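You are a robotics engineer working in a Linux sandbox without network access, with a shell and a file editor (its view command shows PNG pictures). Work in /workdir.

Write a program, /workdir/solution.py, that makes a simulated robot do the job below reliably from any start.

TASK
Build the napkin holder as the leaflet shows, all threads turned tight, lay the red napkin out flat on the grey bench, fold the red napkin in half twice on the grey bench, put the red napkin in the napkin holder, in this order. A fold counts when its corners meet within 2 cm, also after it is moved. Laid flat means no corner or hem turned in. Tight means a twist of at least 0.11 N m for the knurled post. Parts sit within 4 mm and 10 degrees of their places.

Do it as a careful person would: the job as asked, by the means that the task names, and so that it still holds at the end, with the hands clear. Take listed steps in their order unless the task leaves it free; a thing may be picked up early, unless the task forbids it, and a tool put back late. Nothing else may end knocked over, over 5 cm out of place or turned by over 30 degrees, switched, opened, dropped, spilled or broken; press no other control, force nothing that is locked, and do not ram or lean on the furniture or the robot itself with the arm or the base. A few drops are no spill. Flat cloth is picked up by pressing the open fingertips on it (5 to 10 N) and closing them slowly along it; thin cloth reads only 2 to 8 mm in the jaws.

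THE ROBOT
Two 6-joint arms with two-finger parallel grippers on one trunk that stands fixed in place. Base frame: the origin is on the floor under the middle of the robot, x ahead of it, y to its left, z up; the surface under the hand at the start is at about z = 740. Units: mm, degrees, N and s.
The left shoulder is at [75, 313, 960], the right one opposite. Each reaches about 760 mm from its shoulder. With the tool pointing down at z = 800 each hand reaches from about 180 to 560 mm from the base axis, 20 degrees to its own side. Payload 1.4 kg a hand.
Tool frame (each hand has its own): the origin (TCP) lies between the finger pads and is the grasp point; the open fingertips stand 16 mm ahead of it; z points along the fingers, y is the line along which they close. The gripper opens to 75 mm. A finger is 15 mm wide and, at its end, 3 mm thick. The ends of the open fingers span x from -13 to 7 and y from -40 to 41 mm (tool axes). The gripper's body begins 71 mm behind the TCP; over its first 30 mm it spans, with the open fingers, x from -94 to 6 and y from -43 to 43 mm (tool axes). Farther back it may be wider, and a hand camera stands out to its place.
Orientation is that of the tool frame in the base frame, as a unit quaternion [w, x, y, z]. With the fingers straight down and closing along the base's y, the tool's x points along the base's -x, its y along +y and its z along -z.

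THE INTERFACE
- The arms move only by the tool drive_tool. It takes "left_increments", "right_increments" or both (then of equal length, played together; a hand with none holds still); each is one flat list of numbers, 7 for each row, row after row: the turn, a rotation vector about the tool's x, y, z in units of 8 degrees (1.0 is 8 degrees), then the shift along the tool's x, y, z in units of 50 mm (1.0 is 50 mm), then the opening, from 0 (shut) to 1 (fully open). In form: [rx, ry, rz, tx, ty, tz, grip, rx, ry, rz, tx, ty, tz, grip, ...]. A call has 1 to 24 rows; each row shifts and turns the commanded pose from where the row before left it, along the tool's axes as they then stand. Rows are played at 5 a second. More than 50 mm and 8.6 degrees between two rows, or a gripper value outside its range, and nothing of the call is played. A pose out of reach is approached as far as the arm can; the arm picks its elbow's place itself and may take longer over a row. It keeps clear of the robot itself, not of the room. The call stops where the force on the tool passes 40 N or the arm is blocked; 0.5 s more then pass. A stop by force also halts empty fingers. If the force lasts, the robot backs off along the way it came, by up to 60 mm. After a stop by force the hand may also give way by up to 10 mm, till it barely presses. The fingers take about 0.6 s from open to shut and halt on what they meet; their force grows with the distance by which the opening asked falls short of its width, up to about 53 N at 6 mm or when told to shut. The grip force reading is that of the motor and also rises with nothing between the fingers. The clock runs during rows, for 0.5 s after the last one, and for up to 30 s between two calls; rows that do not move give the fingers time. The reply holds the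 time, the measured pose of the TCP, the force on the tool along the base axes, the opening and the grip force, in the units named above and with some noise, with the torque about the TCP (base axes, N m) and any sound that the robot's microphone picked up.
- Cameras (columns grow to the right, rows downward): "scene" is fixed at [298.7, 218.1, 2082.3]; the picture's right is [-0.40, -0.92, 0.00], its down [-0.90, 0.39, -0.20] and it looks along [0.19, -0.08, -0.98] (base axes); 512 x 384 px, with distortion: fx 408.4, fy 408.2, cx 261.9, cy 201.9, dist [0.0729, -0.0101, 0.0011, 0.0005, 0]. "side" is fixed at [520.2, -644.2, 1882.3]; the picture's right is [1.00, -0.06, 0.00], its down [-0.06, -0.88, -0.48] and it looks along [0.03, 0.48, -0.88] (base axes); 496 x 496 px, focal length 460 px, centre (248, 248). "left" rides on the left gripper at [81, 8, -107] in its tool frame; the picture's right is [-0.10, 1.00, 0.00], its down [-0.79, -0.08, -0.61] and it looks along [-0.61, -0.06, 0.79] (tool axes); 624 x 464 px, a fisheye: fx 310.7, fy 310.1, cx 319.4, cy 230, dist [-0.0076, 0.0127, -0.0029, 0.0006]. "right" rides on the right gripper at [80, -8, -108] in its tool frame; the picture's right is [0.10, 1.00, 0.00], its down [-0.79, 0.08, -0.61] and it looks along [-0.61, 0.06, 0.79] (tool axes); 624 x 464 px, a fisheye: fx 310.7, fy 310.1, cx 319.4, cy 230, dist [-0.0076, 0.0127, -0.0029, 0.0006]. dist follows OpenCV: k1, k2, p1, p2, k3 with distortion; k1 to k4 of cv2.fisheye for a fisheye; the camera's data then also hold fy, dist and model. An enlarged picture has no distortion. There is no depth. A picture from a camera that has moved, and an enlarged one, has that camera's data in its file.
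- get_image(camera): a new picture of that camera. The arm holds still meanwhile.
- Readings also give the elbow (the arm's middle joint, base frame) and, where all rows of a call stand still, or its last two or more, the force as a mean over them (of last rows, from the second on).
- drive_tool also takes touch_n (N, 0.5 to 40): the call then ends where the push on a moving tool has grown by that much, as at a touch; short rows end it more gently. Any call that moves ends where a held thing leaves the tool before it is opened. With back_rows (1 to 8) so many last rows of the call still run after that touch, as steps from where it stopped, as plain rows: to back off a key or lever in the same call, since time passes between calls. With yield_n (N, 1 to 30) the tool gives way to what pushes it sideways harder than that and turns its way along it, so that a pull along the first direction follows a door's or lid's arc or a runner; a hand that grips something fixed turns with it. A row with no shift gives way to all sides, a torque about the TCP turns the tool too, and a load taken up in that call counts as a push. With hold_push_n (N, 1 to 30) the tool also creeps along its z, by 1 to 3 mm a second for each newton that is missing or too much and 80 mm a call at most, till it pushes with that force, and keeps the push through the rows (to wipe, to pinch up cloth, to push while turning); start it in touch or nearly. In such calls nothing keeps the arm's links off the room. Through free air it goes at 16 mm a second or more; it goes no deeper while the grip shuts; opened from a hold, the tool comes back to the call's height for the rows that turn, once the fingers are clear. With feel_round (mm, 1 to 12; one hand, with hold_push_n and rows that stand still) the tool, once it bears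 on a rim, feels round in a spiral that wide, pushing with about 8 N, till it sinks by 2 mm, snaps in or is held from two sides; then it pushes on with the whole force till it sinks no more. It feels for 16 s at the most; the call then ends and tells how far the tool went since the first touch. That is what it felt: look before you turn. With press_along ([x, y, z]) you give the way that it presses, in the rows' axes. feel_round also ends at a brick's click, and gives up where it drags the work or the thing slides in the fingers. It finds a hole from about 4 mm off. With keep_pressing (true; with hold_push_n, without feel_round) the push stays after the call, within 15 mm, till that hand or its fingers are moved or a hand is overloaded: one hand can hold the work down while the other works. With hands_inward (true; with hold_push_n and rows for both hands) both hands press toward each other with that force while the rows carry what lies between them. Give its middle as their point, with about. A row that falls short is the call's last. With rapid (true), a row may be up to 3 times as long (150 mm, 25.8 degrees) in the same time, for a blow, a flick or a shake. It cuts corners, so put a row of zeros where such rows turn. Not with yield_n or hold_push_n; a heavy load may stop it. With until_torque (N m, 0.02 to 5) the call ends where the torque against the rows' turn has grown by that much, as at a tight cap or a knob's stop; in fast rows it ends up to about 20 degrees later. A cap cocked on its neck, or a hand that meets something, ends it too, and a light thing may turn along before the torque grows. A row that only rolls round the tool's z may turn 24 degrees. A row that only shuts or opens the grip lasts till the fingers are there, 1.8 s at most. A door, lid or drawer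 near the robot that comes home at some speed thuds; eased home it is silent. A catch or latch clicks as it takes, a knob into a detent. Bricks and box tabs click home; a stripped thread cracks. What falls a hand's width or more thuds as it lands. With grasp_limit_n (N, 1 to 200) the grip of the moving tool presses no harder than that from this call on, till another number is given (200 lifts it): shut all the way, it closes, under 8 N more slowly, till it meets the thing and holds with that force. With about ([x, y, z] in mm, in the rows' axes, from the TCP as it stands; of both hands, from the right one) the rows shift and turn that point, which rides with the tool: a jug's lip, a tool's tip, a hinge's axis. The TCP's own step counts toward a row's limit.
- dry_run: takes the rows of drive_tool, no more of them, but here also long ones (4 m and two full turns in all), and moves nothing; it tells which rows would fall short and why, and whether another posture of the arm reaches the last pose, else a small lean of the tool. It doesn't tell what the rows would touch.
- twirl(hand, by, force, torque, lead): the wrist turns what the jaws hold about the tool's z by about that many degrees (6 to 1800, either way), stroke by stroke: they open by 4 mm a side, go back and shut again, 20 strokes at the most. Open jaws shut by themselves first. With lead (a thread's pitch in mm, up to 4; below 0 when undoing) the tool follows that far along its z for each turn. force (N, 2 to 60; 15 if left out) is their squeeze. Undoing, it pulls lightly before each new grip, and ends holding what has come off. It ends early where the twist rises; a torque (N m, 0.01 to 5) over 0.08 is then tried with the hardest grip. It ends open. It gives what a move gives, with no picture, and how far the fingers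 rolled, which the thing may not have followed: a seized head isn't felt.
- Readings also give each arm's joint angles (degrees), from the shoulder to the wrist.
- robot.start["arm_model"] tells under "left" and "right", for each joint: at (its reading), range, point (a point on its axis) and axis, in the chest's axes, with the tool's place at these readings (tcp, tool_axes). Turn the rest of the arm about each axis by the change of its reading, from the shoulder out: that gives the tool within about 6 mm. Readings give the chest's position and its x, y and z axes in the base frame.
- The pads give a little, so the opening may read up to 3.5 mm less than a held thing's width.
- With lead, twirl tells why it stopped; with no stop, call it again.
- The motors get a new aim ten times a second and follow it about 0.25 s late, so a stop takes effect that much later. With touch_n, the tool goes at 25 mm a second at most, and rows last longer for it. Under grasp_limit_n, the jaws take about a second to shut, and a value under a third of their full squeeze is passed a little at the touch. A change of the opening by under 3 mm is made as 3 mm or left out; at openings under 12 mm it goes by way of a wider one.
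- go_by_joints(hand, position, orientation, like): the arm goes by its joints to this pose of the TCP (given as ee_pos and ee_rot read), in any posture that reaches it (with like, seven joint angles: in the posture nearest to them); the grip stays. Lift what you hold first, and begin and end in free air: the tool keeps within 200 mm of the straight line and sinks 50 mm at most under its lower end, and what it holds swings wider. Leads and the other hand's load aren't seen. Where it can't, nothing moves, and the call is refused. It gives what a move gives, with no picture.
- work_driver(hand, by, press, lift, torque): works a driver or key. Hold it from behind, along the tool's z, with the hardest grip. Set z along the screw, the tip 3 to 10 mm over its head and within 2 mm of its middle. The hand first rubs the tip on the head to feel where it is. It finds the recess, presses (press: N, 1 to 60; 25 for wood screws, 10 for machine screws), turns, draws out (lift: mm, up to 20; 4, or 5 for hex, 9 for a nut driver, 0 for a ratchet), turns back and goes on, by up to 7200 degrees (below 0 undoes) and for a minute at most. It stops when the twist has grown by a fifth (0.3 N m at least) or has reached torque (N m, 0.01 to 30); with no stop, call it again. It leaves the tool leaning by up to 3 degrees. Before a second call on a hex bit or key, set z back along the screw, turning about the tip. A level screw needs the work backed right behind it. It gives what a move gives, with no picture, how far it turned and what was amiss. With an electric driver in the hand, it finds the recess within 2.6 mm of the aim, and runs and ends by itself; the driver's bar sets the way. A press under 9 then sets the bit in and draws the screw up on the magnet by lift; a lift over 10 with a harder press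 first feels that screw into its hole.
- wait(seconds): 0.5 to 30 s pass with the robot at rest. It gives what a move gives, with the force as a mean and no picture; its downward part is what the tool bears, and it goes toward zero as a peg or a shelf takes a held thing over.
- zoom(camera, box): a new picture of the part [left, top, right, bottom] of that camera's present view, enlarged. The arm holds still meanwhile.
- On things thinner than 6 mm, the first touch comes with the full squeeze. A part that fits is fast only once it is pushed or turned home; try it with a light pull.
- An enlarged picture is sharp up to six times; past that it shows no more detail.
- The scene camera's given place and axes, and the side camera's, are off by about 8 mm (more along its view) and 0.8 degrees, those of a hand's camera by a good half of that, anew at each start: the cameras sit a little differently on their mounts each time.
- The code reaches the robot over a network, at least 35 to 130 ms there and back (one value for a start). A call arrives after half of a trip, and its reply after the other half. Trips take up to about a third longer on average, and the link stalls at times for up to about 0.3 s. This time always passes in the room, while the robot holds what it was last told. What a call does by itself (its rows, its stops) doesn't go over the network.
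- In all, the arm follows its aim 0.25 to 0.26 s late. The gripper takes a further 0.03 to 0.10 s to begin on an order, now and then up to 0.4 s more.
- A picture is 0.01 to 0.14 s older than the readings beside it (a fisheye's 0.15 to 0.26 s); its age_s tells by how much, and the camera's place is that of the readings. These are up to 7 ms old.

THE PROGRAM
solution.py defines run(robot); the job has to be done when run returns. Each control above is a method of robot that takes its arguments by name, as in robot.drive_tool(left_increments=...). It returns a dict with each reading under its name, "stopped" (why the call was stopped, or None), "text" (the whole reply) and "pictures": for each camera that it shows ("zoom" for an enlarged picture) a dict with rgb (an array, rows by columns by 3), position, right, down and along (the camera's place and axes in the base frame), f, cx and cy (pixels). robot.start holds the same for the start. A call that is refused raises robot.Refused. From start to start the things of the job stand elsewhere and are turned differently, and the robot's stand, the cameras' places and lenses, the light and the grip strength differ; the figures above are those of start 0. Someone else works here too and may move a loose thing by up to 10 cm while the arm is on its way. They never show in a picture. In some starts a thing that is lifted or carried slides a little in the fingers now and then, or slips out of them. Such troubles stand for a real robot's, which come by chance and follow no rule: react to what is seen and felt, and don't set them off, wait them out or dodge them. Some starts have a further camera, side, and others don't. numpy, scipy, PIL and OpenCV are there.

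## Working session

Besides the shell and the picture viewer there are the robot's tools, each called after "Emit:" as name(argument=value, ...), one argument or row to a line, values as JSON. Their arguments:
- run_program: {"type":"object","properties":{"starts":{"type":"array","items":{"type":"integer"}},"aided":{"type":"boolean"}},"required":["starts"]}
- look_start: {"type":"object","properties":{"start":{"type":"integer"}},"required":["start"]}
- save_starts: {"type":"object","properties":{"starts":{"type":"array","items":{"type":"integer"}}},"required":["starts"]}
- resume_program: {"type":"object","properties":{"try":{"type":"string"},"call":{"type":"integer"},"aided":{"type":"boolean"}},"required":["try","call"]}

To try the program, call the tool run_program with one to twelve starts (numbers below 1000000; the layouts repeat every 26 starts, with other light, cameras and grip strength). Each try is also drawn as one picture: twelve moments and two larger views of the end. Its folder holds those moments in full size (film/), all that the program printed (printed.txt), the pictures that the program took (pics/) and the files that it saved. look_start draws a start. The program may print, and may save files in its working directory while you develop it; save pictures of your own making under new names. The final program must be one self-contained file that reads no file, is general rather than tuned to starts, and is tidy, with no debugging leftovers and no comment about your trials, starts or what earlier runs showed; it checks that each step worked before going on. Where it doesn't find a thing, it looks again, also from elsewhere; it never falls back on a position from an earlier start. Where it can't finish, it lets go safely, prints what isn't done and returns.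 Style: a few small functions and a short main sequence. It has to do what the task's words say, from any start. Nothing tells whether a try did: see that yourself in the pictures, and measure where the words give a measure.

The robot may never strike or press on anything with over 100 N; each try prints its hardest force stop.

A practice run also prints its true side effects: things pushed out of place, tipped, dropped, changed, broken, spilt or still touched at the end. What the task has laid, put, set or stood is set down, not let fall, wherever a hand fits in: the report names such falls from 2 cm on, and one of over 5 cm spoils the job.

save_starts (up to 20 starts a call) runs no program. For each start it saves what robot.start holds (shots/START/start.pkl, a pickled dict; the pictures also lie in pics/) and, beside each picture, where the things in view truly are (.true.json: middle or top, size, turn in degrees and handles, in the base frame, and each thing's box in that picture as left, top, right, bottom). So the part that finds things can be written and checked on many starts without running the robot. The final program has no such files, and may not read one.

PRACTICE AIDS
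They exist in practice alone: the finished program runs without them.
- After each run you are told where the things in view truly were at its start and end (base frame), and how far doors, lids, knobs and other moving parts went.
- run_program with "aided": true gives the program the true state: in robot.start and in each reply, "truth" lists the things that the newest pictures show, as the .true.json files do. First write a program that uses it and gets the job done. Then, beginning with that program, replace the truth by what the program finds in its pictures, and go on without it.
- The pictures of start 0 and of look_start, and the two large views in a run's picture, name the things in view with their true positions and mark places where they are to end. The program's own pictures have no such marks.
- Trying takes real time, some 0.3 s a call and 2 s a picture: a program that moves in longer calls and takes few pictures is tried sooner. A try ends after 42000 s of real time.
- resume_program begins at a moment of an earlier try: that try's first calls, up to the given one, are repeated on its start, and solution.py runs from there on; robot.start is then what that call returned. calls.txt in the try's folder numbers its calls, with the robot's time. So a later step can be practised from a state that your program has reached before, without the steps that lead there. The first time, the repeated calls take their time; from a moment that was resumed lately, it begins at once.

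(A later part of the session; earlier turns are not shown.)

```bash
cd /workdir && cat src/a_zshapes.py src/d_survey.py dev/devtail.py
```

```text
# ---------------------------------------------------------------- shapes

FINGER_TIP = np.array([[6.0, 0.3, 16], [-5.7, 0.3, 16], [6.0, 2.8, 16], [-5.7, 2.8, 16], [6.55, 0.3, 12.1], [6.55, 3.2, 12.1],
                       [6.56, 0.3, -11.3], [6.56, 7.4, -11.3], [-26.8, 0.3, -11.3]])
FINGER_ROOT = np.r_[FINGER_TIP[-3:], [[6.7, 5.1, -53], [6.7, 24.8, -53], [-52.4, 5.1, -44.1]]]


def gripper(width, look=None):
    """The hand as its own camera sees it."""
    fingers = [Solid((part + [0, width / 2, 0]) * [1, s, 1], look) for s in (1, -1) for part in (FINGER_TIP, FINGER_ROOT)]
    return fingers + [Solid(box((-60, 10), (-width / 2 - 32, width / 2 + 32), (-100, -52)))]


BENCH_SIZE = np.array([790.0, 1190.0])
HOLDER_HALF, HOLDER_TOP = 142.0, 12.0
BOARD_HALF, BOARD_TOP = np.array([75.0, 150.0]), 9.0
SOCKET_X, SOCKET_Y, SOCKET_TOP = 131.0, 81.0, 25.0
STUD_X, STUD_Y, STUD_TOP = 60.0, 131.0, 22.0
SLOT_Y, SLOT_TOP = -130.5, 25.0

HOLDER = ([Solid(box((-HOLDER_HALF, HOLDER_HALF), (-HOLDER_HALF, HOLDER_HALF), (4, HOLDER_TOP)), "wood", hides=False),
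           Solid(box((-39, 39), (SLOT_Y - 6, SLOT_Y + 6), (HOLDER_TOP, SLOT_TOP)), "dark")]
          + [Solid(rod((x, y, HOLDER_TOP), (x, y, SOCKET_TOP), 8, 8))
             for x in (-SOCKET_X, SOCKET_X) for y in (-SOCKET_Y, SOCKET_Y)])
STUDS = [Solid(np.r_[rod((x, STUD_Y, HOLDER_TOP), (x, STUD_Y, STUD_TOP - 1), 3), rod((x, STUD_Y, STUD_TOP - 1), (x, STUD_Y, STUD_TOP), 2)], "metal")
         for x in (-STUD_X, STUD_X)]
BOARD = [Solid(box((-BOARD_HALF[0], BOARD_HALF[0]), (-BOARD_HALF[1], BOARD_HALF[1]), (0, BOARD_TOP)), "wood", hides=False)]
BOARD += [Solid(rod((x, y, BOARD_TOP), (x, y, 31), 9, 8)) for x in (-35, 35) for y in (-22, 140)]
BOARD += [Solid(box((-24, 24), (-135, -121), (BOARD_TOP, 22)))]


class Block:
    """An obstacle: a box about a pose, grown by a radius."""

    def __init__(self, centre, half, radius=0.0):
        self.back, self.half, self.radius = inv(centre), np.asarray(half, float), radius
        self.centre, self.reach = at(centre), norm(self.half) + radius

    def distance(self, points):
        over = np.abs(carry(self.back, points)) - self.half
        return norm(np.maximum(over, 0)) + np.minimum(over.max(-1), 0) - self.radius


def capsule(a, b, radius):
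    a, b = np.asarray(a, float), np.asarray(b, float)
    return Block(frame((a + b) / 2, b - a, np.eye(3)[np.abs(b - a).argmin()]), (0, 0, norm(b - a) / 2), radius)


@functools.lru_cache(64)
def hand_balls(width):
    """Balls (centre, radius) that cover the hand and wrist, in the tool's frame."""
    balls = []
    for z, low, thick in ((14, -7, 3), (7, -12, 4.5), (0, -17, 5.5), (-10, -25, 7.5), (-20, -33, 11.5),
                          (-32, -42, 16), (-46, -56, 22), (-60, -92, 25)):
        radius = thick / 2
        for x in np.linspace(low + radius, 7 - radius, int((7 - low) / max(thick, 7)) + 2):
            balls += [(x, s * (width / 2 + radius), z, radius) for s in (1, -1)]
    balls += [(x, y, -84, 17) for x in (-76, -44, -12) for y in (-30, 0, 30)]
    balls += [(-44, 0, z, 34) for z in (-115, -145)] + [(-44, 0, -180, 46), (-44, 0, -225, 50)]
    balls += [(x, 0, -120, 10) for x in (10, 30, 50, 70)] + [(90, 0, -118, 28)]
    return np.array(balls)


# ---------------------------------------------------------------- finding the bench and boards, and calibrating

WIDE_SEARCH, NEAR_SEARCH, FINE_SEARCH = (50, 35, 25, 18, 12, 8, 5, 3, 2), (16, 11, 8, 5, 3, 2), (6, 4, 3, 2)


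class Plan:
    """A picture redrawn as seen from straight above, for one height."""

    def __init__(self, view, z, low, high, cell):
        self.low, self.cell = np.array(low[:2], float), cell
        self.points = np.dstack(np.meshgrid(np.arange(low[0], high[0], cell), np.arange(low[1], high[1], cell), [z], indexing="ij"))
        pixels = view.project(self.points)
        self.seen = view.inside(pixels)
        self.rgb = sample(view.rgb, pixels)
        self.logs = np.log(cv2.GaussianBlur(self.rgb.astype(np.float32), (0, 0), 0.8) + 20)

    def cells(self, points):
        return (np.asarray(points)[..., :2] - self.low) / self.cell

    def place(self, cells):
        return self.low + np.asarray(cells) * self.cell


def best_rectangle(plan, score, half, band, yaws):
    """The flat pose of the rectangle that has the highest scores just inside and the lowest just outside."""
    span = int((norm(half) + band) / plan.cell) + 1
    grid = np.dstack(np.mgrid[-span:span + 1, -span:span + 1]) * plan.cell
    best = (-np.inf, None)
    for yaw in yaws:
        over = (np.abs(grid @ turn(Z, yaw)[:2, :2]) - half).max(-1)
        kernel = np.float32(-np.sign(over) * (np.abs(over) < band))
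        match = cv2.filter2D(np.float32(score * plan.seen), -1, kernel, borderType=cv2.BORDER_CONSTANT)
        cell = np.unravel_index(match.argmax(), match.shape)
        if match[cell] > best[0]:
            best = (match[cell], flat_pose(*plan.place(cell), yaw))
    return best[1]


def within(points, centre, half):
    return (np.abs(carry(inv(centre), points)[..., :2]) < half).all(-1)


def find_bench(view):
    """The bench is a cooler grey than the walls and the floor."""
    plan = Plan(view, BENCH_Z, (-300, -1400), (1400, 1000), 10.0)
    light, warmth = plan.logs.mean(-1), plan.logs[..., 0] - plan.logs[..., 2]
    plain = plan.seen & (light > np.median(light[plan.seen]) - 0.45) & (np.abs(warmth - np.median(warmth[plan.seen])) < 0.2)
    around = ndimage.uniform_filter(warmth * plain, 21) / np.maximum(ndimage.uniform_filter(1.0 * plain, 21), 1e-3)
    return best_rectangle(plan, np.clip(around - warmth, -0.03, 0.03) * plain, BENCH_SIZE / 2, 50, range(-60, 61, 3))


def bench_colours(plan, bench):
    """Redness, yellowness and lightness, relative to the bench's grey."""
    logs = plan.logs - np.median(plan.logs[plan.seen & within(plan.points, bench, BENCH_SIZE / 2)], axis=0)
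    return logs[..., 0] - logs[..., 1], logs[..., 1] - logs[..., 2], logs.mean(-1)


def own_hand(view, camera):
    """The looking hand, as a screen that hides things."""
    return [(camera[:1], gripper(view.width))] if view.hand else []


def oriented(view, guess, turns, mark, look, before):
    """Of the turns of a board that look alike, the one nearest to how it stood, or with its mark where the picture has it."""
    options = [guess @ turn(Z, a) for a in turns]
    if before is not None:
        return min(options, key=lambda option: apart(option, before)[1])
    scores = [np.sort(sample(tone(view, look), view.project(carry(t, mark))[None])[0])[-len(mark) // 3:].mean() for t in options]
    return options[int(np.argmax(scores))]


SLOT_MARK = box(np.linspace(-30, 30, 7), (SLOT_Y - 3, SLOT_Y, SLOT_Y + 3), (SLOT_TOP - 2,))
STAND_MARK = box(np.linspace(-30, 30, 7), (-132, -128, -124), (25, 35, 45))


def sight_boards(room):
    """For the holder and the parts board, how well the scene camera shows it, and its pose."""
    view = room.rig.overview()
    plan = Plan(view, BENCH_Z + 8, (-200, -1100), (1000, 900), 5.0)
    red, yellow, _ = bench_colours(plan, room.bench)
    wood = (yellow > 0.2) & (red > 0.05) & (red < 1.3 * yellow) & within(plan.points, room.bench, BENCH_SIZE / 2)
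    holder = best_rectangle(plan, wood, np.full(2, HOLDER_HALF), 40, range(0, 90, 2))
    board = best_rectangle(plan, wood & ~within(plan.points, holder, HOLDER_HALF + 20), BOARD_HALF, 40, range(0, 180, 2))
    found = []
    for guess, shape, *marks in ((holder, HOLDER, (0, 90, 180, 270), SLOT_MARK, "dark", room.holder),
                                 (board, BOARD, (0, 180), STAND_MARK, "teal", room.board)):
        near = room.rig.zoom(view, carry(guess, shape[0].points * 1.2))
        place = Unknown(oriented(near, guess, *marks), (8, 8, 0), (0, 0, 3))
        camera = Unknown(near.pose, (0, 0, 15), 0)
        sight = Sight(near, [camera], [place], shape)
        found.append((fit([sight], [place, camera], WIDE_SEARCH[3:]), place.value))
        trace(sight, f"{found[-1][0]:.2f}")
    return found


def find_boards(room):
    """The poses of the holder and the parts board; the arms are moved where they hide them."""
    found = []
    for inward in (False, True):
        for hand in room.rig.hands:
            travel(room, hand, shift(240, 130 * hand.side, 990) @ turn(Z, -25 * hand.side) @ DOWN if inward else park_pose(hand))
        found.append(sight_boards(room))
        shares, places = zip(*(max(options, key=lambda option: option[0]) for options in zip(*found)))
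        if min(shares) > 0.85:
            break
    return places


def calibrate_mount(hand, views):
    """Find how the camera sits on the hand from the fingers' outlines."""
    mount = Unknown(hand.mount, 4.0, 0.3)
    if fit([Sight(v, [mount], [], gripper(v.width, "dark")) for v in views], [mount], WIDE_SEARCH[1:]) < 0.5:
        raise Failed(f"the {hand.name} camera does not show the fingers")
    hand.mount = mount.value


class Calibration:
    """Joint offsets of both arms, the scene camera's pose and the boards' places, from sightings of the boards."""

    def __init__(self, room):
        self.room, self.sightings = room, []
        self.guesses = (room.holder, room.board, room.rig.scene_pose)
        self.x = np.zeros(30)
        self.spread = np.r_[[0.7, 0.9, 0.9, 4, 3, 3, 18, 14, 8] * 2, [25, 25, 3] * 2, [6, 6, 9, 0.6, 0.6, 0.6]]

    def add(self, view, name, reaches=WIDE_SEARCH):
        hand, shape = view.hand, {"holder": HOLDER, "board": BOARD}[name]
        camera = Unknown(view.tool if hand else view.pose, 15 if hand else 25, 4 if hand else 1.5)
        chain = [camera, hand.mount] if hand else [camera]
        sight = Sight(view, chain, [getattr(self.room, name)], shape, own_hand(view, chain))
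        share = fit([sight], [camera], reaches)
        trace(sight, f"{name} {share:.2f}")
        if share < (0.8 if hand else 0.6):
            return False
        slop = np.diag(np.square([0.8] * 3 + [0.15] * 3 if hand else [0.3] * 3 + [0.02] * 3))
        self.sightings.append((hand, hand and inverse(hand.side, hand.read), name, inv(getattr(self.room, name)) @ camera.value,
                               np.linalg.inv(np.linalg.cholesky(camera.covariance + slop))))
        self.solve()
        return True

    def add_scene(self):
        rig = self.room.rig
        for name in ("holder", "board"):
            self.add(rig.zoom(rig.overview(), carry(getattr(self.room, name), box((-170, 170), (-170, 170), (0,)))), name, WIDE_SEARCH[2:])

    def unpack(self, x):
        x = x * self.spread
        arms = {hand: (x[9 * i:9 * i + 6], x[9 * i + 6:9 * i + 9]) for i, hand in enumerate(self.room.rig.hands)}
        boards = {name: self.guesses[i] @ flat_pose(*x[18 + 3 * i:21 + 3 * i], z=0) for i, name in enumerate(("holder", "board"))}
        return arms, boards, self.guesses[2] @ twist(x[24:])

    def errors(self, x):
        arms, boards, scene = self.unpack(x)
        out = [x]
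        for hand, joints, name, seen, weight in self.sightings:
            camera = moved(forward(hand.side, joints + arms[hand][0]), arms[hand][1]) if hand else scene
            error = weight @ untwist(inv(boards[name] @ seen) @ camera)
            out.append(error / (1 + error @ error / 25) ** 0.25)
        return np.concatenate(out)

    def solve(self):
        self.x = least_squares(self.errors, self.x, method="lm", xtol=1e-3, ftol=1e-3).x
        arms, boards, self.room.rig.scene_pose = self.unpack(self.x)
        self.room.holder, self.room.board = boards["holder"], boards["board"]
        for hand, (offsets, base) in arms.items():
            hand.offsets, hand.base = offsets, base


def varied_lookouts(room, hand, point, distances, count):
    """Poses that see the point from above, with joint angles as unlike each other as can be."""
    tools = lookouts(room, hand, point, distances, 880)
    steep = -gaze_of(hand, tools, point)[:, 2] if len(tools) else np.zeros(0)
    tools = tools[steep > min(0.75, steep.max(initial=0) - 0.1)]
    joints, chosen = hand.joints(tools) * [2, 1, 1, 1, 1, 0.5], []
    gaps = np.full(len(tools), np.inf)
    while len(chosen) < min(count, len(tools)):
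        chosen.append(int(gaps.argmax()) if chosen else int(norm(joints - joints.mean(0)).argmin()))
        gaps = np.minimum(gaps, norm(joints - joints[chosen[-1]]))
    return tools[sorted(chosen, key=lambda i: joints[i, 5])]


def survey(room):
    """Find the bench, the holder and the parts board, and calibrate arms and cameras on them."""
    rig = room.rig
    room.bench = find_bench(View(rig.robot.start["pictures"]["scene"]))
    room.holder, room.board = find_boards(room)
    calibration = Calibration(room)
    for hand, own, far in ((rig.right, "holder", "board"), (rig.left, "board", "holder")):
        views = [look_at(room, hand, at(getattr(room, own)), 380, lowest=900)]
        for opening in (40, JAW_SPAN):
            hand.jaws(opening)
            views.append(hand.picture())
        calibrate_mount(hand, views)
        good = 0
        for name, distances, count in ((own, (300, 400), 6), (far, (450, 560), 2)):
            for tool in varied_lookouts(room, hand, at(getattr(room, name)), distances, count):
                with contextlib.suppress(Failed):
                    travel(room, hand, tool)
                good += calibration.add(hand.picture(), name, WIDE_SEARCH if good < 3 else NEAR_SEARCH)
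        if good < 3:
            raise Failed(f"the {hand.name} camera does not show the boards")
        park(room, hand)
    calibration.add_scene()


import pickle as _pk, time as _tm
np.set_printoptions(precision=1, suppress=True, linewidth=170)
class _Log:
    """dev wrapper: records every call"""
    def __init__(s, robot):
        s._r = robot; s.start = robot.start; s.Refused = robot.Refused; s.n = 0; s.last = robot.start; s.truth = robot.start.get('truth', [])
        s.f = open('calls.pkl', 'wb'); _pk.dump(('start', {}, robot.start), s.f); s.t0 = _tm.time()
    def __getattr__(s, name):
        def call(**k):
            r = getattr(s._r, name)(**k); s.n += 1; s.last = r
            if 'truth' in r: s.truth = r['truth']
            _pk.dump((name, k, r), s.f); s.f.flush()
            if r.get('stopped'): print('   [%d stopped] %s' % (s.n, r['stopped'][:150]))
            for key in r:
                if 'sound' in key or 'heard' in key: print('   [%d %s] %s' % (s.n, key, r[key]))
            return r
        return call
def things(rig, name):
    return [t for t in rig.robot.truth if t['name'] == name]
class _P(_pk.Pickler):
    def persistent_id(s, o):
        if isinstance(o, _Log): return 'robot'
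        if isinstance(o, type) and globals().get(o.__name__) is o: return 'G:' + o.__name__
    def reducer_override(s, o):
        if globals().get(type(o).__name__) is type(o) and not isinstance(o, _Log):
            d = dict(o.__dict__)
            if isinstance(o, View): d['tones'] = {}
            return (object.__new__, (type(o),), d)
        return NotImplemented
def checkpoint(room, name, extra=None):
    n = room.rig.robot.n
    with open(f'ck_{n}.pkl', 'wb') as f: _P(f).dump((room, extra, n))
    print(f'[checkpoint {name}: call {n}]')
def restore(robot, run, n):
    class U(_pk.Unpickler):
        def persistent_load(s, i): return robot if i == 'robot' else globals()[i[2:]]
    room, extra, robot.n = U(open(f'/workdir/runs/{run}/ck_{n}.pkl', 'rb')).load()
    return room, extra
def keep(view, name):
    cv2.imwrite(name + '.png', view.rgb[..., ::-1])
    d = {k: v for k, v in view.__dict__.items() if k not in ('tones', 'hand')}; d['hand'] = view.hand.name if view.hand else None
    _pk.dump(d, open(name + '.pk', 'wb'))
import os as _os
def start_no(): return int(_os.getcwd().split('start')[-1].split('_')[0])
def surveyed(robot):
    """dev: survey with cache per start number"""
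    path = f'/workdir/cache/{start_no()}.pkl'
    room = Room(robot); rig = room.rig
    if _os.path.exists(path):
        d = _pk.load(open(path, 'rb'))
        room.bench, room.holder, room.board, rig.scene_pose = d['room']
        for h in rig.hands: h.offsets, h.base, h.mount = d[h.name]
        for h in rig.hands: h.follow(h.arc(rest_pose(h)) + [rest_pose(h)])
    else:
        survey(room)
        _pk.dump({'room': (room.bench, room.holder, room.board, rig.scene_pose), **{h.name: (h.offsets, h.base, h.mount) for h in rig.hands}}, open(path, 'wb'))
    robot.get_image(camera='scene')
    t = [t for t in robot.truth if t['name'] == 'napkin holder' and 'centre' in t]
    b = [t for t in robot.truth if t['name'] == 'rail board']
    room.off = np.zeros(3)
    if t: room.off[:2] = (at(room.holder) - t[0]['centre'])[:2] if not b else ((at(room.holder) - t[0]['centre'] + at(room.board) - b[0]['centre']) / 2)[:2]
    return room
def true_corners(room):
    room.rig.robot.get_image(camera='scene')
    n = things(room.rig, 'red napkin')[0]
    return np.array(n['own_corners']) + room.off, n['lies_open']
def see(room, name=None, low=(180, -330), high=(760, 400)):
    rig = room.rig; v = rig.overview()
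    if not hasattr(room, 'grey'):
        P = Plan(v, 740, (0, -900), (1000, 600), 10.0); room.grey = np.median(P.logs[P.seen & within(P.points, room.bench, BENCH_SIZE / 2)], 0)
    z = rig.zoom(v, box((low[0], high[0]), (low[1], high[1]), (740,)))
    z.truth = [t for t in rig.robot.truth if t['name'] == 'red napkin']; z.grey = room.grey; z.off = room.off
    if name: keep(z, name)
    return Cloth(room, z)
def clock(room, what):
    print(f'{what}: sim {room.rig.reply["time"]:.0f} real {_tm.time() - room.rig.robot.t0:.0f} call {room.rig.robot.n}')
import traceback as _tb, builtins as _bi
_logf = open('log.txt', 'w')
def print(*a, **k):
    _bi.print(*a, file=_logf, flush=True)
def say(*a):
    print(*a); _bi.print(*a)
def guard(f):
    def run(robot):
        try: f(_Log(robot))
        except Exception as e:
            print(_tb.format_exc()); say('EXC', repr(e)[:150], [f'{x.name}:{x.lineno}' for x in _tb.extract_tb(e.__traceback__)[-4:]])
    return run
def lane(room):
    h = carry(room.holder, HOLDER[0].points)[:, 1].max(); b = carry(room.board, BOARD[0].points)[:, 1].min()
    return carry(room.bench, (-BENCH_SIZE[0] / 2, 0, 0))[0], (h + b) / 2
_tn = [0]
def trace(sights, name):
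    sights = sights if isinstance(sights, list) else [sights]
    for v in {id(s.view): s.view for s in sights}.values():
        im = v.rgb.copy()
        for s in sights:
            if s.view is not v: continue
            for u in v.pixels(s.contour(4.0)[0]): cv2.circle(im, tuple(int(a * 16) for a in u), 14, (255, 0, 255), -1, cv2.LINE_AA, 4)
            if len(s.rays):
                for u, o in zip(v.pixels(s.rays), np.abs(s.misses()) < 2.5 * s.noise): cv2.circle(im, tuple(int(a * 16) for a in u), 14, (0, 255, 0) if o else (255, 0, 0), -1, cv2.LINE_AA, 4)
        cv2.putText(im, f'{_tn[0]} {name}', (4, v.size[1] - 8), 0, 0.7, (255, 255, 0), 2)
        cv2.imwrite(f't{_tn[0]:03d}.jpg', im[..., ::-1]); print(f'   t{_tn[0]} {name}'); _tn[0] += 1
def truth_of(room, part):
    name = {'post': 'knurled post', 'rail': 'wire rail'}.get(part.kind.name, part.kind.name)
    c = [t for t in things(room.rig, name) if 'centre' in t]
    if not c: return 'no truth'
    t = min(c, key=lambda t: norm(t['centre'] - part.middle))
    return f"err {part.middle - t['centre'] - getattr(room, 'off', 0)} tilt {np.degrees(np.arccos(part.pose[2, 2])):.0f}/{t['tilt']}"
```

```bash
cd /workdir && cat src/a_vision.py src/g_cloth.py src/h_handling.py src/i_drape.py; cat dev/tail.py dev/util.py
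```

```text
# ---------------------------------------------------------------- fitting shapes to pictures

class Solid:
    """A convex piece of a thing. `look` names the colour that sets it off; with None it only hides."""

    def __init__(self, points, look=None, hides=True):
        self.points, self.look, self.hides = np.asarray(points, float), look, hides

    def placed(self, t, look=None):
        return Solid(carry(t, self.points), look, self.hides)

    def outline(self):
        """Ends of the silhouette's edges as seen from the origin, and their outward normals."""
        rays = unit(self.points)
        axis = unit(rays.mean(0))
        for _ in range(30):
            if (rays @ axis).min() > 0.08:
                break
            axis = unit(axis + 0.1 * rays[(rays @ axis).argmin()])
        flat = rays @ frame((0, 0, 0), axis, np.eye(3)[np.abs(axis).argmin()])[:3, :3]
        order = cv2.convexHull(np.float32(1000 * flat[:, :2] / flat[:, 2:]), returnPoints=False)[:, 0]
        start, end = self.points[order], self.points[np.roll(order, -1)]
        return start, end, unit(np.cross(end, start))


def box(x, y, z):
    return np.array(list(itertools.product(x, y, z)), float)


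def rod(a, b, radius, sides=20):
    a, b = np.asarray(a, float), np.asarray(b, float)
    axes = frame(a, b - a, np.eye(3)[np.abs(b - a).argmin()])[:3, :2]
    angles = np.linspace(0, 2 * np.pi, sides, endpoint=False)
    ring = radius * 1.008 * np.c_[np.cos(angles), np.sin(angles)] @ axes.T
    return np.r_[a + ring, b + ring]


def tone(view, look):
    """A picture that is high where the given look is."""
    if look not in view.tones:
        r, g, b = np.log(cv2.GaussianBlur(view.rgb.astype(np.float32), (0, 0), 0.7) + 20).transpose(2, 0, 1)
        colour = 1.3 * np.hypot(r - g, g - b)
        view.tones[look] = {"wood": colour, "metal": -colour, "dark": -(r + g + b) / 4 - colour, "teal": (g + b) / 2 - r}[look]
    return view.tones[look]


class Unknown:
    """A pose to be estimated: a guess and its uncertainty along and about its own axes."""

    def __init__(self, guess, mm, degrees):
        self.guess = guess
        self.spread = np.maximum(np.r_[np.broadcast_to(mm, 3), np.broadcast_to(degrees, 3)], 1e-3)
        self.step = np.zeros(6)

    @property
    def value(self):
        return self.guess @ twist(self.step * self.spread)


def resolve(chain):
    out = np.eye(4)
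    for link in chain:
        out = out @ (link.value if isinstance(link, Unknown) else link)
    return out


class Sight:
    """A shape in a picture. The camera's pose and the shape's are products of poses and Unknowns."""

    def __init__(self, view, camera, body, solids, screens=()):
        self.view, self.camera, self.body, self.solids, self.screens = view, camera, body, solids, screens

    def relation(self):
        return inv(resolve(self.camera)) @ resolve(self.body)

    def contour(self, spacing):
        """Points of the unhidden silhouette in the camera's frame, with tangents, normals and looks."""
        to_camera = inv(resolve(self.camera))
        solids = [s.placed(to_camera @ resolve(self.body), s.look) for s in self.solids]
        solids += [s.placed(to_camera @ resolve(chain)) for chain, shape in self.screens for s in shape]
        solids = [s for s in solids if s.points[:, 2].max() > 5]
        outlines = [s.outline() for s in solids]
        found = [np.zeros((0, 11))]
        for index, (solid, (start, end, normal)) in enumerate(zip(solids, outlines)):
            if solid.look:
                ends = np.cumsum(norm(unit(end) - unit(start))) * self.view.focal[0]
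                marks = np.arange(0.5 * spacing, ends[-1], max(spacing, ends[-1] / 400))
                place = np.interp(marks, np.r_[0, ends], np.arange(len(ends) + 1))
                k = place.astype(int)
                points = start[k] + (end[k] - start[k]) * (place - k)[:, None]
                found.append(np.c_[points, unit(end[k] - start[k]), normal[k], np.full((len(k), 2), [index, LOOKS.index(solid.look)])])
        found = np.concatenate(found)
        keep = self.view.inside(self.view.pixels(found[:, :3]), 4)
        for index, (solid, (_, _, normal)) in enumerate(zip(solids, outlines)):
            if solid.hides:
                gap = (unit(found[:, :3]) @ normal.T).max(1)
                keep &= (found[:, 9] == index) | (gap > (1.5 if solid.look else 3.0) / self.view.focal[0])
        found = found[keep]
        return found[:, :3], found[:, 3:6], found[:, 6:9], found[:, 10].astype(int)

    def search(self, reach):
        """Look for each silhouette point's edge within `reach` pixels of where it is expected."""
        points, tangents, normals, looks = self.contour(4.0)
        self.expected = len(points)
        steps = np.arange(-np.ceil(reach) - 2, np.ceil(reach) + 2.5)
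        rays = unit(points)[:, None] + normals[:, None] * steps[:, None] / self.view.focal[0]
        pixels = self.view.pixels(rays)
        profile = np.zeros(rays.shape[:2])
        for look in set(looks):
            profile[looks == look] = sample(tone(self.view, LOOKS[look]), pixels[looks == look])
        drop = (profile[:, :-2] - profile[:, 2:]) * self.view.inside(pixels[:, 1:-1])
        peak = (drop[:, 1:-1] >= drop[:, :-2]) & (drop[:, 1:-1] > drop[:, 2:]) & (drop[:, 1:-1] > 0.05)
        score = peak * np.sqrt(np.clip(drop[:, 1:-1], 0, 0.4)) * (1 - 0.5 * (steps[2:-2] / (reach + 1)) ** 2)
        good = np.flatnonzero(score.max(1, initial=0) > 0)
        k = score[good].argmax(1) + 1
        a, b, c = (drop[good, k + i] for i in (-1, 0, 1))
        offset = steps[k + 1] + 0.5 * (a - c) / (a - 2 * b + c - 1e-9)
        self.rays = unit(unit(points[good]) + normals[good] * offset[:, None] / self.view.focal[0])
        back = inv(self.relation())
        self.points, self.tangents = carry(back, points[good]), tangents[good] @ back[:3, :3].T
        self.pixel_size = norm(points[good]) / self.view.focal[0]
        self.noise = np.hypot(0.5, 0.25 / self.pixel_size)

    def misses(self):
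        """Distances in pixels from the found edges to the shape's outline."""
        t = self.relation()
        normals = unit(np.cross(self.tangents @ t[:3, :3].T, carry(t, self.points)))
        return (normals * self.rays).sum(1) * self.view.focal[0]

    def matched(self):
        return int((np.abs(self.misses()) < 2.5 * self.noise).sum())


LOOKS = ("wood", "metal", "dark", "teal")


def fit(sights, unknowns, reaches):
    """Move the Unknowns till the outlines lie on the pictures' edges; returns the share that do."""
    for reach in reaches:
        for sight in sights:
            sight.search(reach)
        noise = np.concatenate([s.noise for s in sights])
        for _ in range(3):
            misses = np.concatenate([s.misses() for s in sights])
            slopes = []
            for unknown, axis in itertools.product(unknowns, range(6)):
                unknown.step[axis] += 0.01
                slopes.append((np.concatenate([s.misses() for s in sights]) - misses) / 0.01)
                unknown.step[axis] -= 0.01
            scale = np.hypot(1.5 * noise, 0.3 * reach)
            weight = 1 / (1 + (misses / scale) ** 2) ** 2 / (2 * scale) ** 2
            slopes, steps = np.array(slopes), np.concatenate([u.step for u in unknowns])
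            spread = np.linalg.inv((slopes * weight) @ slopes.T + np.eye(len(steps)))
            steps -= spread @ ((slopes * weight) @ misses + steps)
            for i, unknown in enumerate(unknowns):
                own = slice(6 * i, 6 * i + 6)
                unknown.step, unknown.covariance = steps[own], spread[own, own] * np.outer(unknown.spread, unknown.spread)
    return sum(s.matched() for s in sights) / max(20, sum(s.expected for s in sights))


def trace(sights, name):
    pass


# ---------------------------------------------------------------- seeing the napkin

CLOTH_Z = BENCH_Z + 2


class Cloth:
    """The napkin's outline on the bench, as seen in one picture."""

    def __init__(self, room, view, z=CLOTH_Z, cell=1.0):
        corners = view.on_level(box((0, view.size[0] - 1), (0, view.size[1] - 1), (0,))[:, :2], z)
        self.plan = plan = Plan(view, z, np.maximum(corners.min(0)[:2], (0, -900)), np.minimum(corners.max(0)[:2], (1000, 600)), cell)
        logs = plan.logs - room.grey
        self.red = red = (logs[..., 0] - logs[..., 1]) * plan.seen
        yellow = logs[..., 1] - logs[..., 2]
        strong = np.uint8((red > 0.4) & (red > 1.8 * yellow))
        strong = cv2.morphologyEx(strong, cv2.MORPH_OPEN, disc(1.5 / cell))
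        mask = cv2.morphologyEx(strong, cv2.MORPH_CLOSE, disc(14 / cell))
        mask |= cv2.dilate(mask, disc(5 / cell)) & cv2.morphologyEx(np.uint8((red > 0.1) & (red > yellow)), cv2.MORPH_OPEN, disc(2 / cell)) & (logs.mean(-1) > -0.1) & (red < 0.3)
        contours = cv2.findContours(mask, cv2.RETR_EXTERNAL, cv2.CHAIN_APPROX_NONE)[0]
        if not contours:
            raise Failed("the napkin is not in sight")
        contour = max(contours, key=cv2.contourArea)
        self.mask = cv2.drawContours(np.zeros_like(mask), [contour], 0, 1, -1)
        self.depth = cv2.distanceTransform(self.mask, cv2.DIST_L2, 5) * cell
        self.area = self.mask.sum() * cell ** 2
        line = plan.place(contour[:, 0, ::-1])
        gone = np.r_[0, np.cumsum(norm(np.diff(ndimage.gaussian_filter1d(line, 2, axis=0, mode="wrap"), axis=0)))]
        self.outline = np.stack([np.interp(np.arange(0, gone[-1]), gone, c) for c in line.T], -1)
        self.centre = plan.place(np.argwhere(self.mask).mean(0))

    def read(self, image, points):
        cells = self.plan.cells(points)[..., ::-1]
        return sample(np.float32(image), cells.reshape(-1, 1, 2)).reshape(cells.shape[:-1])

    def tips(self, arm=26):
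        """The outline's outward kinks: (place, direction inward, angle)."""
        ahead, behind = (unit(np.roll(self.outline, s, 0) - self.outline) for s in (-arm, arm))
        angle = np.degrees(np.arccos(np.clip((ahead * behind).sum(1), -1, 1)))
        inward = unit(ahead + behind)
        angle[self.read(self.mask, self.outline + 8 * inward) < 0.5] = 180
        found = []
        for i in np.flatnonzero((angle == ndimage.minimum_filter1d(angle, arm, mode="wrap")) & (angle < 150)):
            sides = [np.take(self.outline, i + s * np.arange(5, arm + 4), 0, mode="wrap") for s in (1, -1)]
            ways = [unit(side[-8:].mean(0) - side[:8].mean(0)) for side in sides]
            meet = np.linalg.lstsq(np.c_[ways[0], -ways[1]], sides[1].mean(0) - sides[0].mean(0), rcond=None)[0]
            place = sides[0].mean(0) + meet[0] * ways[0]
            if norm(place - self.outline[i]) < 7:
                found.append((place, unit(ways[0] + ways[1]), np.degrees(np.arccos(ways[0] @ ways[1]))))
            else:
                found.append((self.outline[i], inward[i], angle[i]))
        return found


# ---------------------------------------------------------------- handling the napkin

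FINGER_END = 16.0
ARM_STIFFNESS = 0.55  # N per mm


def leaning(hand, point, pitch, wrist):
    """The tool pose at a point, leaning outward by `pitch`, with the last two joints at `wrist`."""
    local = turn(Y, -pitch) @ turn(X, hand.side * (wrist[0] + hand.offsets[4] - 90)) @ turn(Z, hand.side * (wrist[1] + hand.offsets[5])) @ DOWN
    reach, offset = point - hand.base - shoulder(hand.side), local[:3, :3] @ WRIST_IN_TOOL
    return pose(point, turn(Z, heading(reach) + np.degrees(np.arcsin(np.clip(offset[1] / norm(reach[:2]), -1, 1)))) @ local)


def pitch_of(hand, tool):
    q = hand.joints(tool) + hand.offsets
    return 180 - q[1:4].sum()


def upright(hand, point, wrist=None, pitch=0.0, slack=4.0):
    """The reachable tool pose at a point whose outward lean is nearest to `pitch`."""
    wrist = hand.joints(hand.aim)[4:] if wrist is None else wrist
    pitches = sorted(np.arange(-60, 140, 2.5), key=lambda p: abs(p - pitch))
    tools = np.array([leaning(hand, point, p, wrist) for p in pitches])
    room = hand.slack(tools)
    return tools[np.argmax(room >= min(slack, room.max()))]


def pinch_poses(hand, point, across):
    """Reachable tool poses that set both fingertips on a point of the bench, the most upright first."""
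    tools = np.array([shift(point[0], point[1], CLOTH_Z) @ turn(Z, heading(across) + yaw) @ turn(Y, lean) @ DOWN @ shift(z=-FINGER_END)
                      for lean in (0, -10, 10, -20, 20, -30, 30, -40, 40) for yaw in (-90, 90)])
    return tools[hand.slack(tools) > 3]


def pinch(room, hand, tool, opening=30.0, press=7.0, steps=5):
    """Press the open fingertips on the cloth and close them."""
    travel(room, hand, moved(tool, 45 * Z), opening)
    hand.go(moved(tool, 6 * Z), 20)
    hand.settle(moved(tool, 6 * Z), 2.0, 2)
    hand.nudge(-8 * Z, 8)
    aim = hand.aim
    widths = [opening] * 3 + list(np.linspace(opening, 0, steps + 1)[1:]) + [0] * 3
    room.rig.drive({hand: [(aim @ shift(0.05 * (i % 2)), w) for i, w in enumerate(widths)]}, hold_push_n=press)
    hand.command = hand.read @ shift(z=press / ARM_STIFFNESS)


def resync(*hands):
    for hand in hands:
        hand.command = hand.read.copy()


def sweep(rig, stops, step=30.0, **options):
    """Move hands together through poses, given as equally long lists."""
    paths = {hand: [] for hand in stops}
    last = {hand: hand.aim for hand in stops}
    for goals in zip(*stops.values()):
        count = max(len(hand.line(goal, step, last[hand])) for hand, goal in zip(stops, goals))
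        for hand, goal in zip(stops, goals):
            paths[hand] += [(blend(last[hand], goal, (i + 1) / count), hand.opening) for i in range(count)]
            last[hand] = goal
    return rig.drive(paths, **options)


def tow(rig, ways, wrists=None, pitch=0.0, step=30.0):
    """Carry pinched cloth along polygons, one for each hand; on the first leg the hands turn to `wrists` and `pitch`."""
    stops = {hand: np.r_[[at(hand.aim)], way] for hand, way in ways.items()}
    gone = np.r_[0, np.cumsum(np.max([norm(np.diff(way, axis=0)) for way in stops.values()], 0) + 1e-3)]
    marks = np.concatenate([np.linspace(a, b, int((b - a) / step) + 2)[1:] for a, b in zip(gone, gone[1:])])
    for hand, way in stops.items():
        points = np.stack([np.interp(marks, gone, c) for c in way.T], -1)
        first = np.r_[hand.joints(hand.aim)[4:], pitch_of(hand, hand.aim)]
        last = np.r_[wrists[hand] if wrists else first[:2], first[2] if pitch is None else pitch]
        angles = first + np.minimum(marks / gone[1], 1)[:, None] * (last - first)
        stops[hand] = [upright(hand, p, a[:2], a[2]) for p, a in zip(points, angles)]
    return sweep(rig, stops, step + 5)


def let_go(room, *hands, opening=30.0):
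    room.rig.drive({hand: [(hand.aim, opening)] * 2 + [(p, opening) for p in hand.line(upright(hand, at(hand.aim) + 70 * Z, pitch=pitch_of(hand, hand.aim)), 25)] for hand in hands})


NAPKIN = 360.0


def pinch_places(cloth, tip, opening):
    """(middle, closing direction) of the pinch nearest to a tip that has both fingertips on the cloth."""
    place, inward = tip[:2]
    across = np.array([-inward[1], inward[0]])
    spots = place + np.array([a * inward + b * across for a in range(6, 70, 2) for b in range(-20, 21, 2)])
    depth = np.minimum(*(cloth.read(cloth.depth, spots + s * opening / 2 * across) for s in (1, -1)))
    cost = norm(spots - place) + 1000 * (depth < 5)
    return spots[cost.argmin()], across


def stretch(rig, most, lag=11.0):
    """Move the hands apart till the cloth between them is taut; returns their distance."""
    way = unit((at(rig.left.aim) - at(rig.right.aim)) * [1, 1, 0])

    def spans():
        return [(at(a) - at(b)) @ way for a, b in ((rig.left.aim, rig.right.aim), (rig.left.pose, rig.right.pose))]

    def widen(by):
        sweep(rig, {hand: [moved(hand.aim, hand.side * by / 2 * way)] for hand in rig.hands}, 10)

    widen(8)
    rest_lag = np.subtract(*spans())
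    while spans()[0] < most:
        widen(min(24, most + 1 - spans()[0]))
        print('      stretch', np.round(spans(), 1), rig.left.force @ way, rig.right.force @ way, rig.left.width, rig.right.width)
        if np.subtract(*spans()) - rest_lag > lag:
            widen(spans()[1] - spans()[0])
            break
    return spans()[1]


SIDEWAYS = attitudes((45, 60, 75, 90, 105), 15)


def snatch_poses(room, hand, point, run_up=70.0):
    """Reachable, free tool poses that come at a point in the air from the side."""
    tools = SIDEWAYS.copy()
    tools[:, :3, 3] = point
    tools = tools[(hand.slack(tools) > 4) & (hand.slack(tools @ shift(z=-run_up)) > 3)]
    return tools[np.minimum(room.clearance(hand, tools, JAW_SPAN), room.clearance(hand, tools @ shift(z=-run_up), JAW_SPAN)) > 5]


# ---------------------------------------------------------------- carrying the napkin by a ridge
# A ridge's pose lies on the bench under its middle, with y along the ridge and x toward the cloth that trails.

FINGERTIPS = np.array([0.0, 0.0, FINGER_END])
LEANS = np.arange(0, 101, 2.5)


def within_reach(hand, tools, most=14.0, slack=5.0):
    """The tool poses, leaning outward about the fingertips as far as the reach needs, by `most` from one to the next."""
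    tools = np.asarray(tools)
    tips = tools[:, :3, 3] + tools[:, :3, :3] @ FINGERTIPS
    axes = unit(np.cross((tips - shoulder(hand.side)) * [1, 1, 0], Z))

    def leant(leans):
        turns = Rotation.from_rotvec((axes * leans[..., None]).reshape(-1, 3), degrees=True).as_matrix()
        out = np.tile(tools, (len(leans), 1, 1, 1))
        out[..., :3, :3] = turns.reshape(len(leans), -1, 3, 3) @ tools[:, :3, :3]
        out[..., :3, 3] = tips - out[..., :3, :3] @ FINGERTIPS
        return out

    room = hand.slack(leant(LEANS[:, None]))
    need = LEANS[np.argmax(room >= np.minimum(slack, room.max(0)), 0)]
    order = np.arange(len(need))
    return leant((need - most * np.abs(order[:, None] - order)).max(1)[None])[0]


def ridge_grips(place):
    """Tool poses in a ridge's frame that pinch it at a place along it."""
    return [shift(y=place) @ turn(X, lean) @ turn(Z, yaw) @ DOWN @ pose(-FINGERTIPS)
            for lean in (0, 10, -10, 20, -20, 30, -30) for yaw in (90, -90)]


def drape_stops(start, end, depth):
    """Ridge poses that lift cloth to hang `depth` long and bring it over its place, and those that then pull it out."""
    hang = end @ shift(depth + 20)
    lift = [start @ shift(z=0.5 * depth)] + [blend(start, hang, share) @ shift(z=depth + 25) @ turn(Y, -15 * share) for share in (0, 0.33, 0.67, 1)]
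    pull = [end @ shift(x * depth + 5, 0, z * depth) @ turn(Y, -lead)
            for x, z, lead in ((1.08, 0.92, 15), (0.6, 0.81, 18), (0.23, 0.47, 22), (0.07, 0.21, 26), (-0.02, 0.06, 30))]
    return lift, pull


def plan_drape(room, start, end, span, depth):
    """For each hand the pinch and the poses that follow, chosen for reach and room; and the margin that is left."""
    lift, pull = drape_stops(start, end, depth)
    best = (-np.inf, None)
    for ends in ((1, -1), (-1, 1)):
        ways = []
        for hand, sign in zip(room.rig.hands, ends):
            ways.append([])
            for grip in ridge_grips(sign * span / 2):
                pinch = start @ shift(z=CLOTH_Z - BENCH_Z) @ grip
                if hand.slack(pinch) > 3:
                    tools = np.r_[[pinch], within_reach(hand, [stop @ grip for stop in lift + pull])]
                    margin = min(hand.slack(tools).min(), room.clearance(hand, tools + 8 * (shift(z=1) - np.eye(4)), 40, other=False).min() - 2)
                    ways[-1].append((margin, tools))
        for (a, left), (b, right) in itertools.product(*ways):
            if min(a, b) > max(best[0], -10):
                margin = min(a, b, hands_apart(room.rig, left, right).min() - 10)
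                if margin > best[0] + 0.3:
                    best = (margin, dict(zip(room.rig.hands, (left, right))))
    return best


def hands_apart(rig, lefts, rights, width=40.0):
    """The gap between the two arms, for pairs of tool poses."""
    gaps = []
    for tools in zip(lefts, rights):
        a, b = (arm_balls(hand, tool, width) for hand, tool in zip(rig.hands, tools))
        a, b = a[a[:, 3] > 7], b[b[:, 3] > 7]
        gaps.append((norm(a[:, None, :3] - b[:, :3]) - a[:, 3:] - b[:, 3]).min())
    return np.array(gaps)
from util import *
c=calls(sys.argv[1]); n=int(sys.argv[2]); e=int(sys.argv[3]) if len(sys.argv)>3 else len(c)
for i,(k,a,r) in list(enumerate(c))[e-n:e]:
    if 'left_ee_pos' in r: print(i,{k[0]:len(v)//7 for k,v in a.items() if 'incr' in k}, 'L',r['left_ee_pos'],r['left_grip_width'],r['left_grasp_force'],np.round(r['left_wrist_force']),'R',r['right_ee_pos'],r['right_grip_width'],r['right_grasp_force'],np.round(r['right_wrist_force']),r['stopped'] or '',r['text'].split('chest axes')[1][55:150])
import json,pickle,sys
sys.path.insert(0,'/workdir/dev')
from lib import *
from PIL import Image
from mont import mont
np.set_printoptions(precision=2,suppress=True,linewidth=170)
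def loadpic(path):
    d=json.load(open(path.replace('.png','.json'))); d['rgb']=np.array(Image.open(path).convert('RGB')); return View(d)
def calls(run):
    f=open(f'/workdir/runs/{run}/calls.pkl','rb'); out=[]
    while True:
        try: out.append(pickle.load(f))
        except EOFError: return out
def save(p,rgb): Image.fromarray(rgb).save(p)
def shot(i): return pickle.load(open(f'/workdir/shots/{i}/start.pkl','rb'))
def truth(i): return json.load(open(f'/workdir/shots/{i}/pics/000_scene.true.json'))['things']
def readpose(r,h):
    w,x,y,z=r[h+'_ee_rot']; return pose(r[h+'_ee_pos'],Rotation.from_quat([x,y,z,w]).as_matrix())
def draw(sights,scale=1,crop=False):
    v=sights[0].view; im=cv2.resize(v.rgb,None,fx=scale,fy=scale,interpolation=cv2.INTER_CUBIC); U=[]
    for s in sights:
        p=s.contour(4.0)[0]; U.append(v.pixels(p))
        for u in v.pixels(p): cv2.circle(im,tuple(int(a*16) for a in (u+.5)*scale-.5),12,(255,0,255),-1,cv2.LINE_AA,4)
        if hasattr(s,'rays'):
            ok=np.abs(s.misses())<2.5*s.noise
            for u,o in zip(v.pixels(s.rays),ok): cv2.circle(im,tuple(int(a*16) for a in (u+.5)*scale-.5),12,(0,255,0) if o else (255,0,0),-1,cv2.LINE_AA,4)
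    if crop and len(np.concatenate(U)):
        U=np.concatenate(U)*scale; a=np.maximum(U.min(0)-25,0).astype(int); b=(U.max(0)+25).astype(int); im=im[a[1]:b[1],a[0]:b[0]]
    return im
def handviews(run):
    """(hand, view, last reading) for each hand picture"""
    out=[];last=None
    for n,a,r in calls(run):
        if 'left_ee_pos' in r: last=r
        if n=='get_image' and a['camera'] in('left','right'): out.append((a['camera'],View(r['pictures'][a['camera']]),last))
    return out
def sildist(solids,T,rays):
    d=[(rays@s.placed(T).outline()[2].T).max(1) for s in solids if s.look]
    return np.min(d,0)
def refine_shape(P,sigma,groups,iters=3):
    """groups: list of (unknowns,[(sight,shapefn)]); joint GN with Schur complement"""
    P0=P.copy();P=P.copy()
    for it in range(iters):
        A=np.diag(1/sigma**2);b=(P-P0)/sigma**2;keep=[];allr=[]
        for us,ss in groups:
            def f(P): return np.concatenate([sildist(fn(P),s.relation(),s.rays)*s.view.focal[0]/s.noise for s,fn in ss])
            r=f(P);allr.append(r);w=1/(1+(r/2)**2)**2
            Jp=np.array([(f(P+0.02*e)-r)/0.02 for e in np.eye(len(P))]);Ju=[]
            for u in us:
                for k in range(6):
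                    u.step[k]+=.005;Ju.append((f(P)-r)/.005);u.step[k]-=.005
            Ju=np.array(Ju);st=np.concatenate([u.step for u in us])
            C=np.linalg.inv((Ju*w)@Ju.T+np.eye(len(st)));B=(Jp*w)@Ju.T;g=(Ju*w)@r+st
            A+=(Jp*w)@Jp.T-B@C@B.T;b+=(Jp*w)@r-B@C@g;keep.append((us,C,B,g))
        dP=-np.linalg.solve(A,b);P+=dP
        for us,C,B,g in keep:
            for u,d in zip(us,(-C@(g+B.T@dP)).reshape(-1,6)): u.step+=d
        print('med',np.median(np.abs(np.concatenate(allr))),P)
    return P
def kept(run,name):
    v=object.__new__(View); v.__dict__=pickle.load(open(f'/workdir/runs/{run}/{name}.pk','rb')); v.tones={}; return v
def loadck(run,n):
    import lib
    class U(pickle.Unpickler):
        def persistent_load(s,i): return None if i=='robot' else getattr(lib,i[2:])
    return U(open(f'/workdir/runs/{run}/ck_{n}.pkl','rb')).load()[:2]
def drawcloth(c,extra=(),scale=1.0,pad=40):
    im=c.plan.rgb.copy(); P=lambda p: tuple(int(round(v)) for v in c.plan.cells(p)[::-1])
    for p in c.outline[::3]: im[P(p)[::-1]]=(255,255,0)
    for t in c.tips():
        p,d,a=t[:3]; cv2.line(im,P(p),P(p+20*d),(0,0,255),1); cv2.putText(im,'%d'%a,P(p-18*d),0,.4,(0,0,0),1)
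    for i,p in enumerate(extra): cv2.circle(im,P(p),4,(0,255,0),1); cv2.putText(im,str(i),P(p),0,.45,(0,255,255),1)
    u=c.plan.cells(c.outline); a=np.maximum(u.min(0)-pad,0).astype(int); b=(u.max(0)+pad).astype(int)
    return cv2.resize(im[a[0]:b[0],a[1]:b[1]],None,fx=scale,fy=scale,interpolation=cv2.INTER_CUBIC)
def ck(run,n):
    room=loadck(run,n)[0]
    for p in room.parts: p.kind={'post':POST,'rail':RAIL}.get(p.kind.name,PLATE)
    return room
```

```bash
cd /workdir && ls runs | tail -12; for s in 13 24; do echo == $s; tail -12 runs/051_start$s/log.txt | cut -c1-200; python3 dev/tail.py 051_start$s 6; done
```

```text
049_start7
049_start9
050_start13
050_start2
050_start4
050_start9
051_start0
051_start13
051_start2
051_start20
051_start24
051_start4
== 13
    ~~~~~~~~^^^^^^^^^^^^
  File "solution.py", line 1774, in fit_step
    part.fast = {POST: screw_on, RAIL: click_in, PLATE: slot_in}[part.kind](room, part, over_seat(room, part))
                                                                                        ~~~~~~~~~^^^^^^^^^^^^
  File "solution.py", line 1596, in over_seat
    travel(room, hand, moved(seat @ inv(hand.grasp), 64 * Z))
    ~~~~~~^^^^^^^^^^^^^^^^^^^^^^^^^^^^^^^^^^^^^^^^^^^^^^^^^^^
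  File "solution.py", line 752, in travel
    raise Failed(f"the {hand.name} hand is blocked")
<run_path>.Failed: the right hand is blocked

EXC Failed('the right hand is blocked') ['build_holder:1786', 'fit_step:1774', 'over_seat:1596', 'travel:752']
266 {'l': 1} L [201.6, 452.3, 976.4] 14.8 0.0 [1. 2. 1.] R [397.4, -56.1, 939.4] 5.0 53.4 [-2. -1. -1.]  
269 {'r': 17} L [201.5, 452.2, 976.4] 14.8 0.1 [1. 1. 0.] R [433.1, -167.3, 859.3] 5.0 52.8 [-1. -1.  1.]  
270 {'r': 3} L [201.5, 452.2, 976.4] 14.8 0.1 [1. 1. 0.] R [428.0, -169.6, 856.2] 5.0 53.2 [6. 3. 0.]  
271 {'r': 3} L [201.5, 452.2, 976.4] 14.8 0.2 [-0.  1.  0.] R [428.8, -169.6, 857.6] 5.0 52.8 [2. 1. 0.]  
== 24
    ~~~~~~~~^^^^^^^^^^^^
  File "solution.py", line 1766, in fit_step
    pass_on(room, part)
    ~~~~~~~^^^^^^^^^^^^
  File "solution.py", line 1530, in pass_on
    travel(room, taker, backed(part.pose @ part.kind.grips[number], LOOK_BACK), opening + 20)
    ~~~~~~^^^^^^^^^^^^^^^^^^^^^^^^^^^^^^^^^^^^^^^^^^^^^^^^^^^^^^^^^^^^^^^^^^^^^^^^^^^^^^^^^^^
  File "solution.py", line 752, in travel
    raise Failed(f"the {hand.name} hand is blocked")
<run_path>.Failed: the right hand is blocked

EXC Failed('the right hand is blocked') ['build_holder:1786', 'fit_step:1766', 'pass_on:1530', 'travel:752']
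227 {'l': 19} L [352.4, -51.9, 861.1] 14.5 50.0 [ 0. -0.  1.] R [190.1, -464.3, 974.6] 33.0 0.2 [ 1. -1. -1.]  
230 {'r': 24} L [352.3, -51.9, 861.0] 14.5 50.2 [-0.  0.  1.] R [338.4, -125.4, 1018.2] 57.0 0.0 [-0. -2. -1.]  
231 {'r': 8} L [352.3, -51.9, 861.0] 14.5 49.7 [-0.  1. -0.] R [338.4, -125.4, 1018.2] 57.0 0.2 [-0. -1. -2.]  
232 {'r': 8} L [352.3, -51.9, 861.0] 14.5 49.5 [-0. -0.  0.] R [338.4, -125.4, 1018.2] 57.0 0.1 [ 0. -1. -1.]  
```

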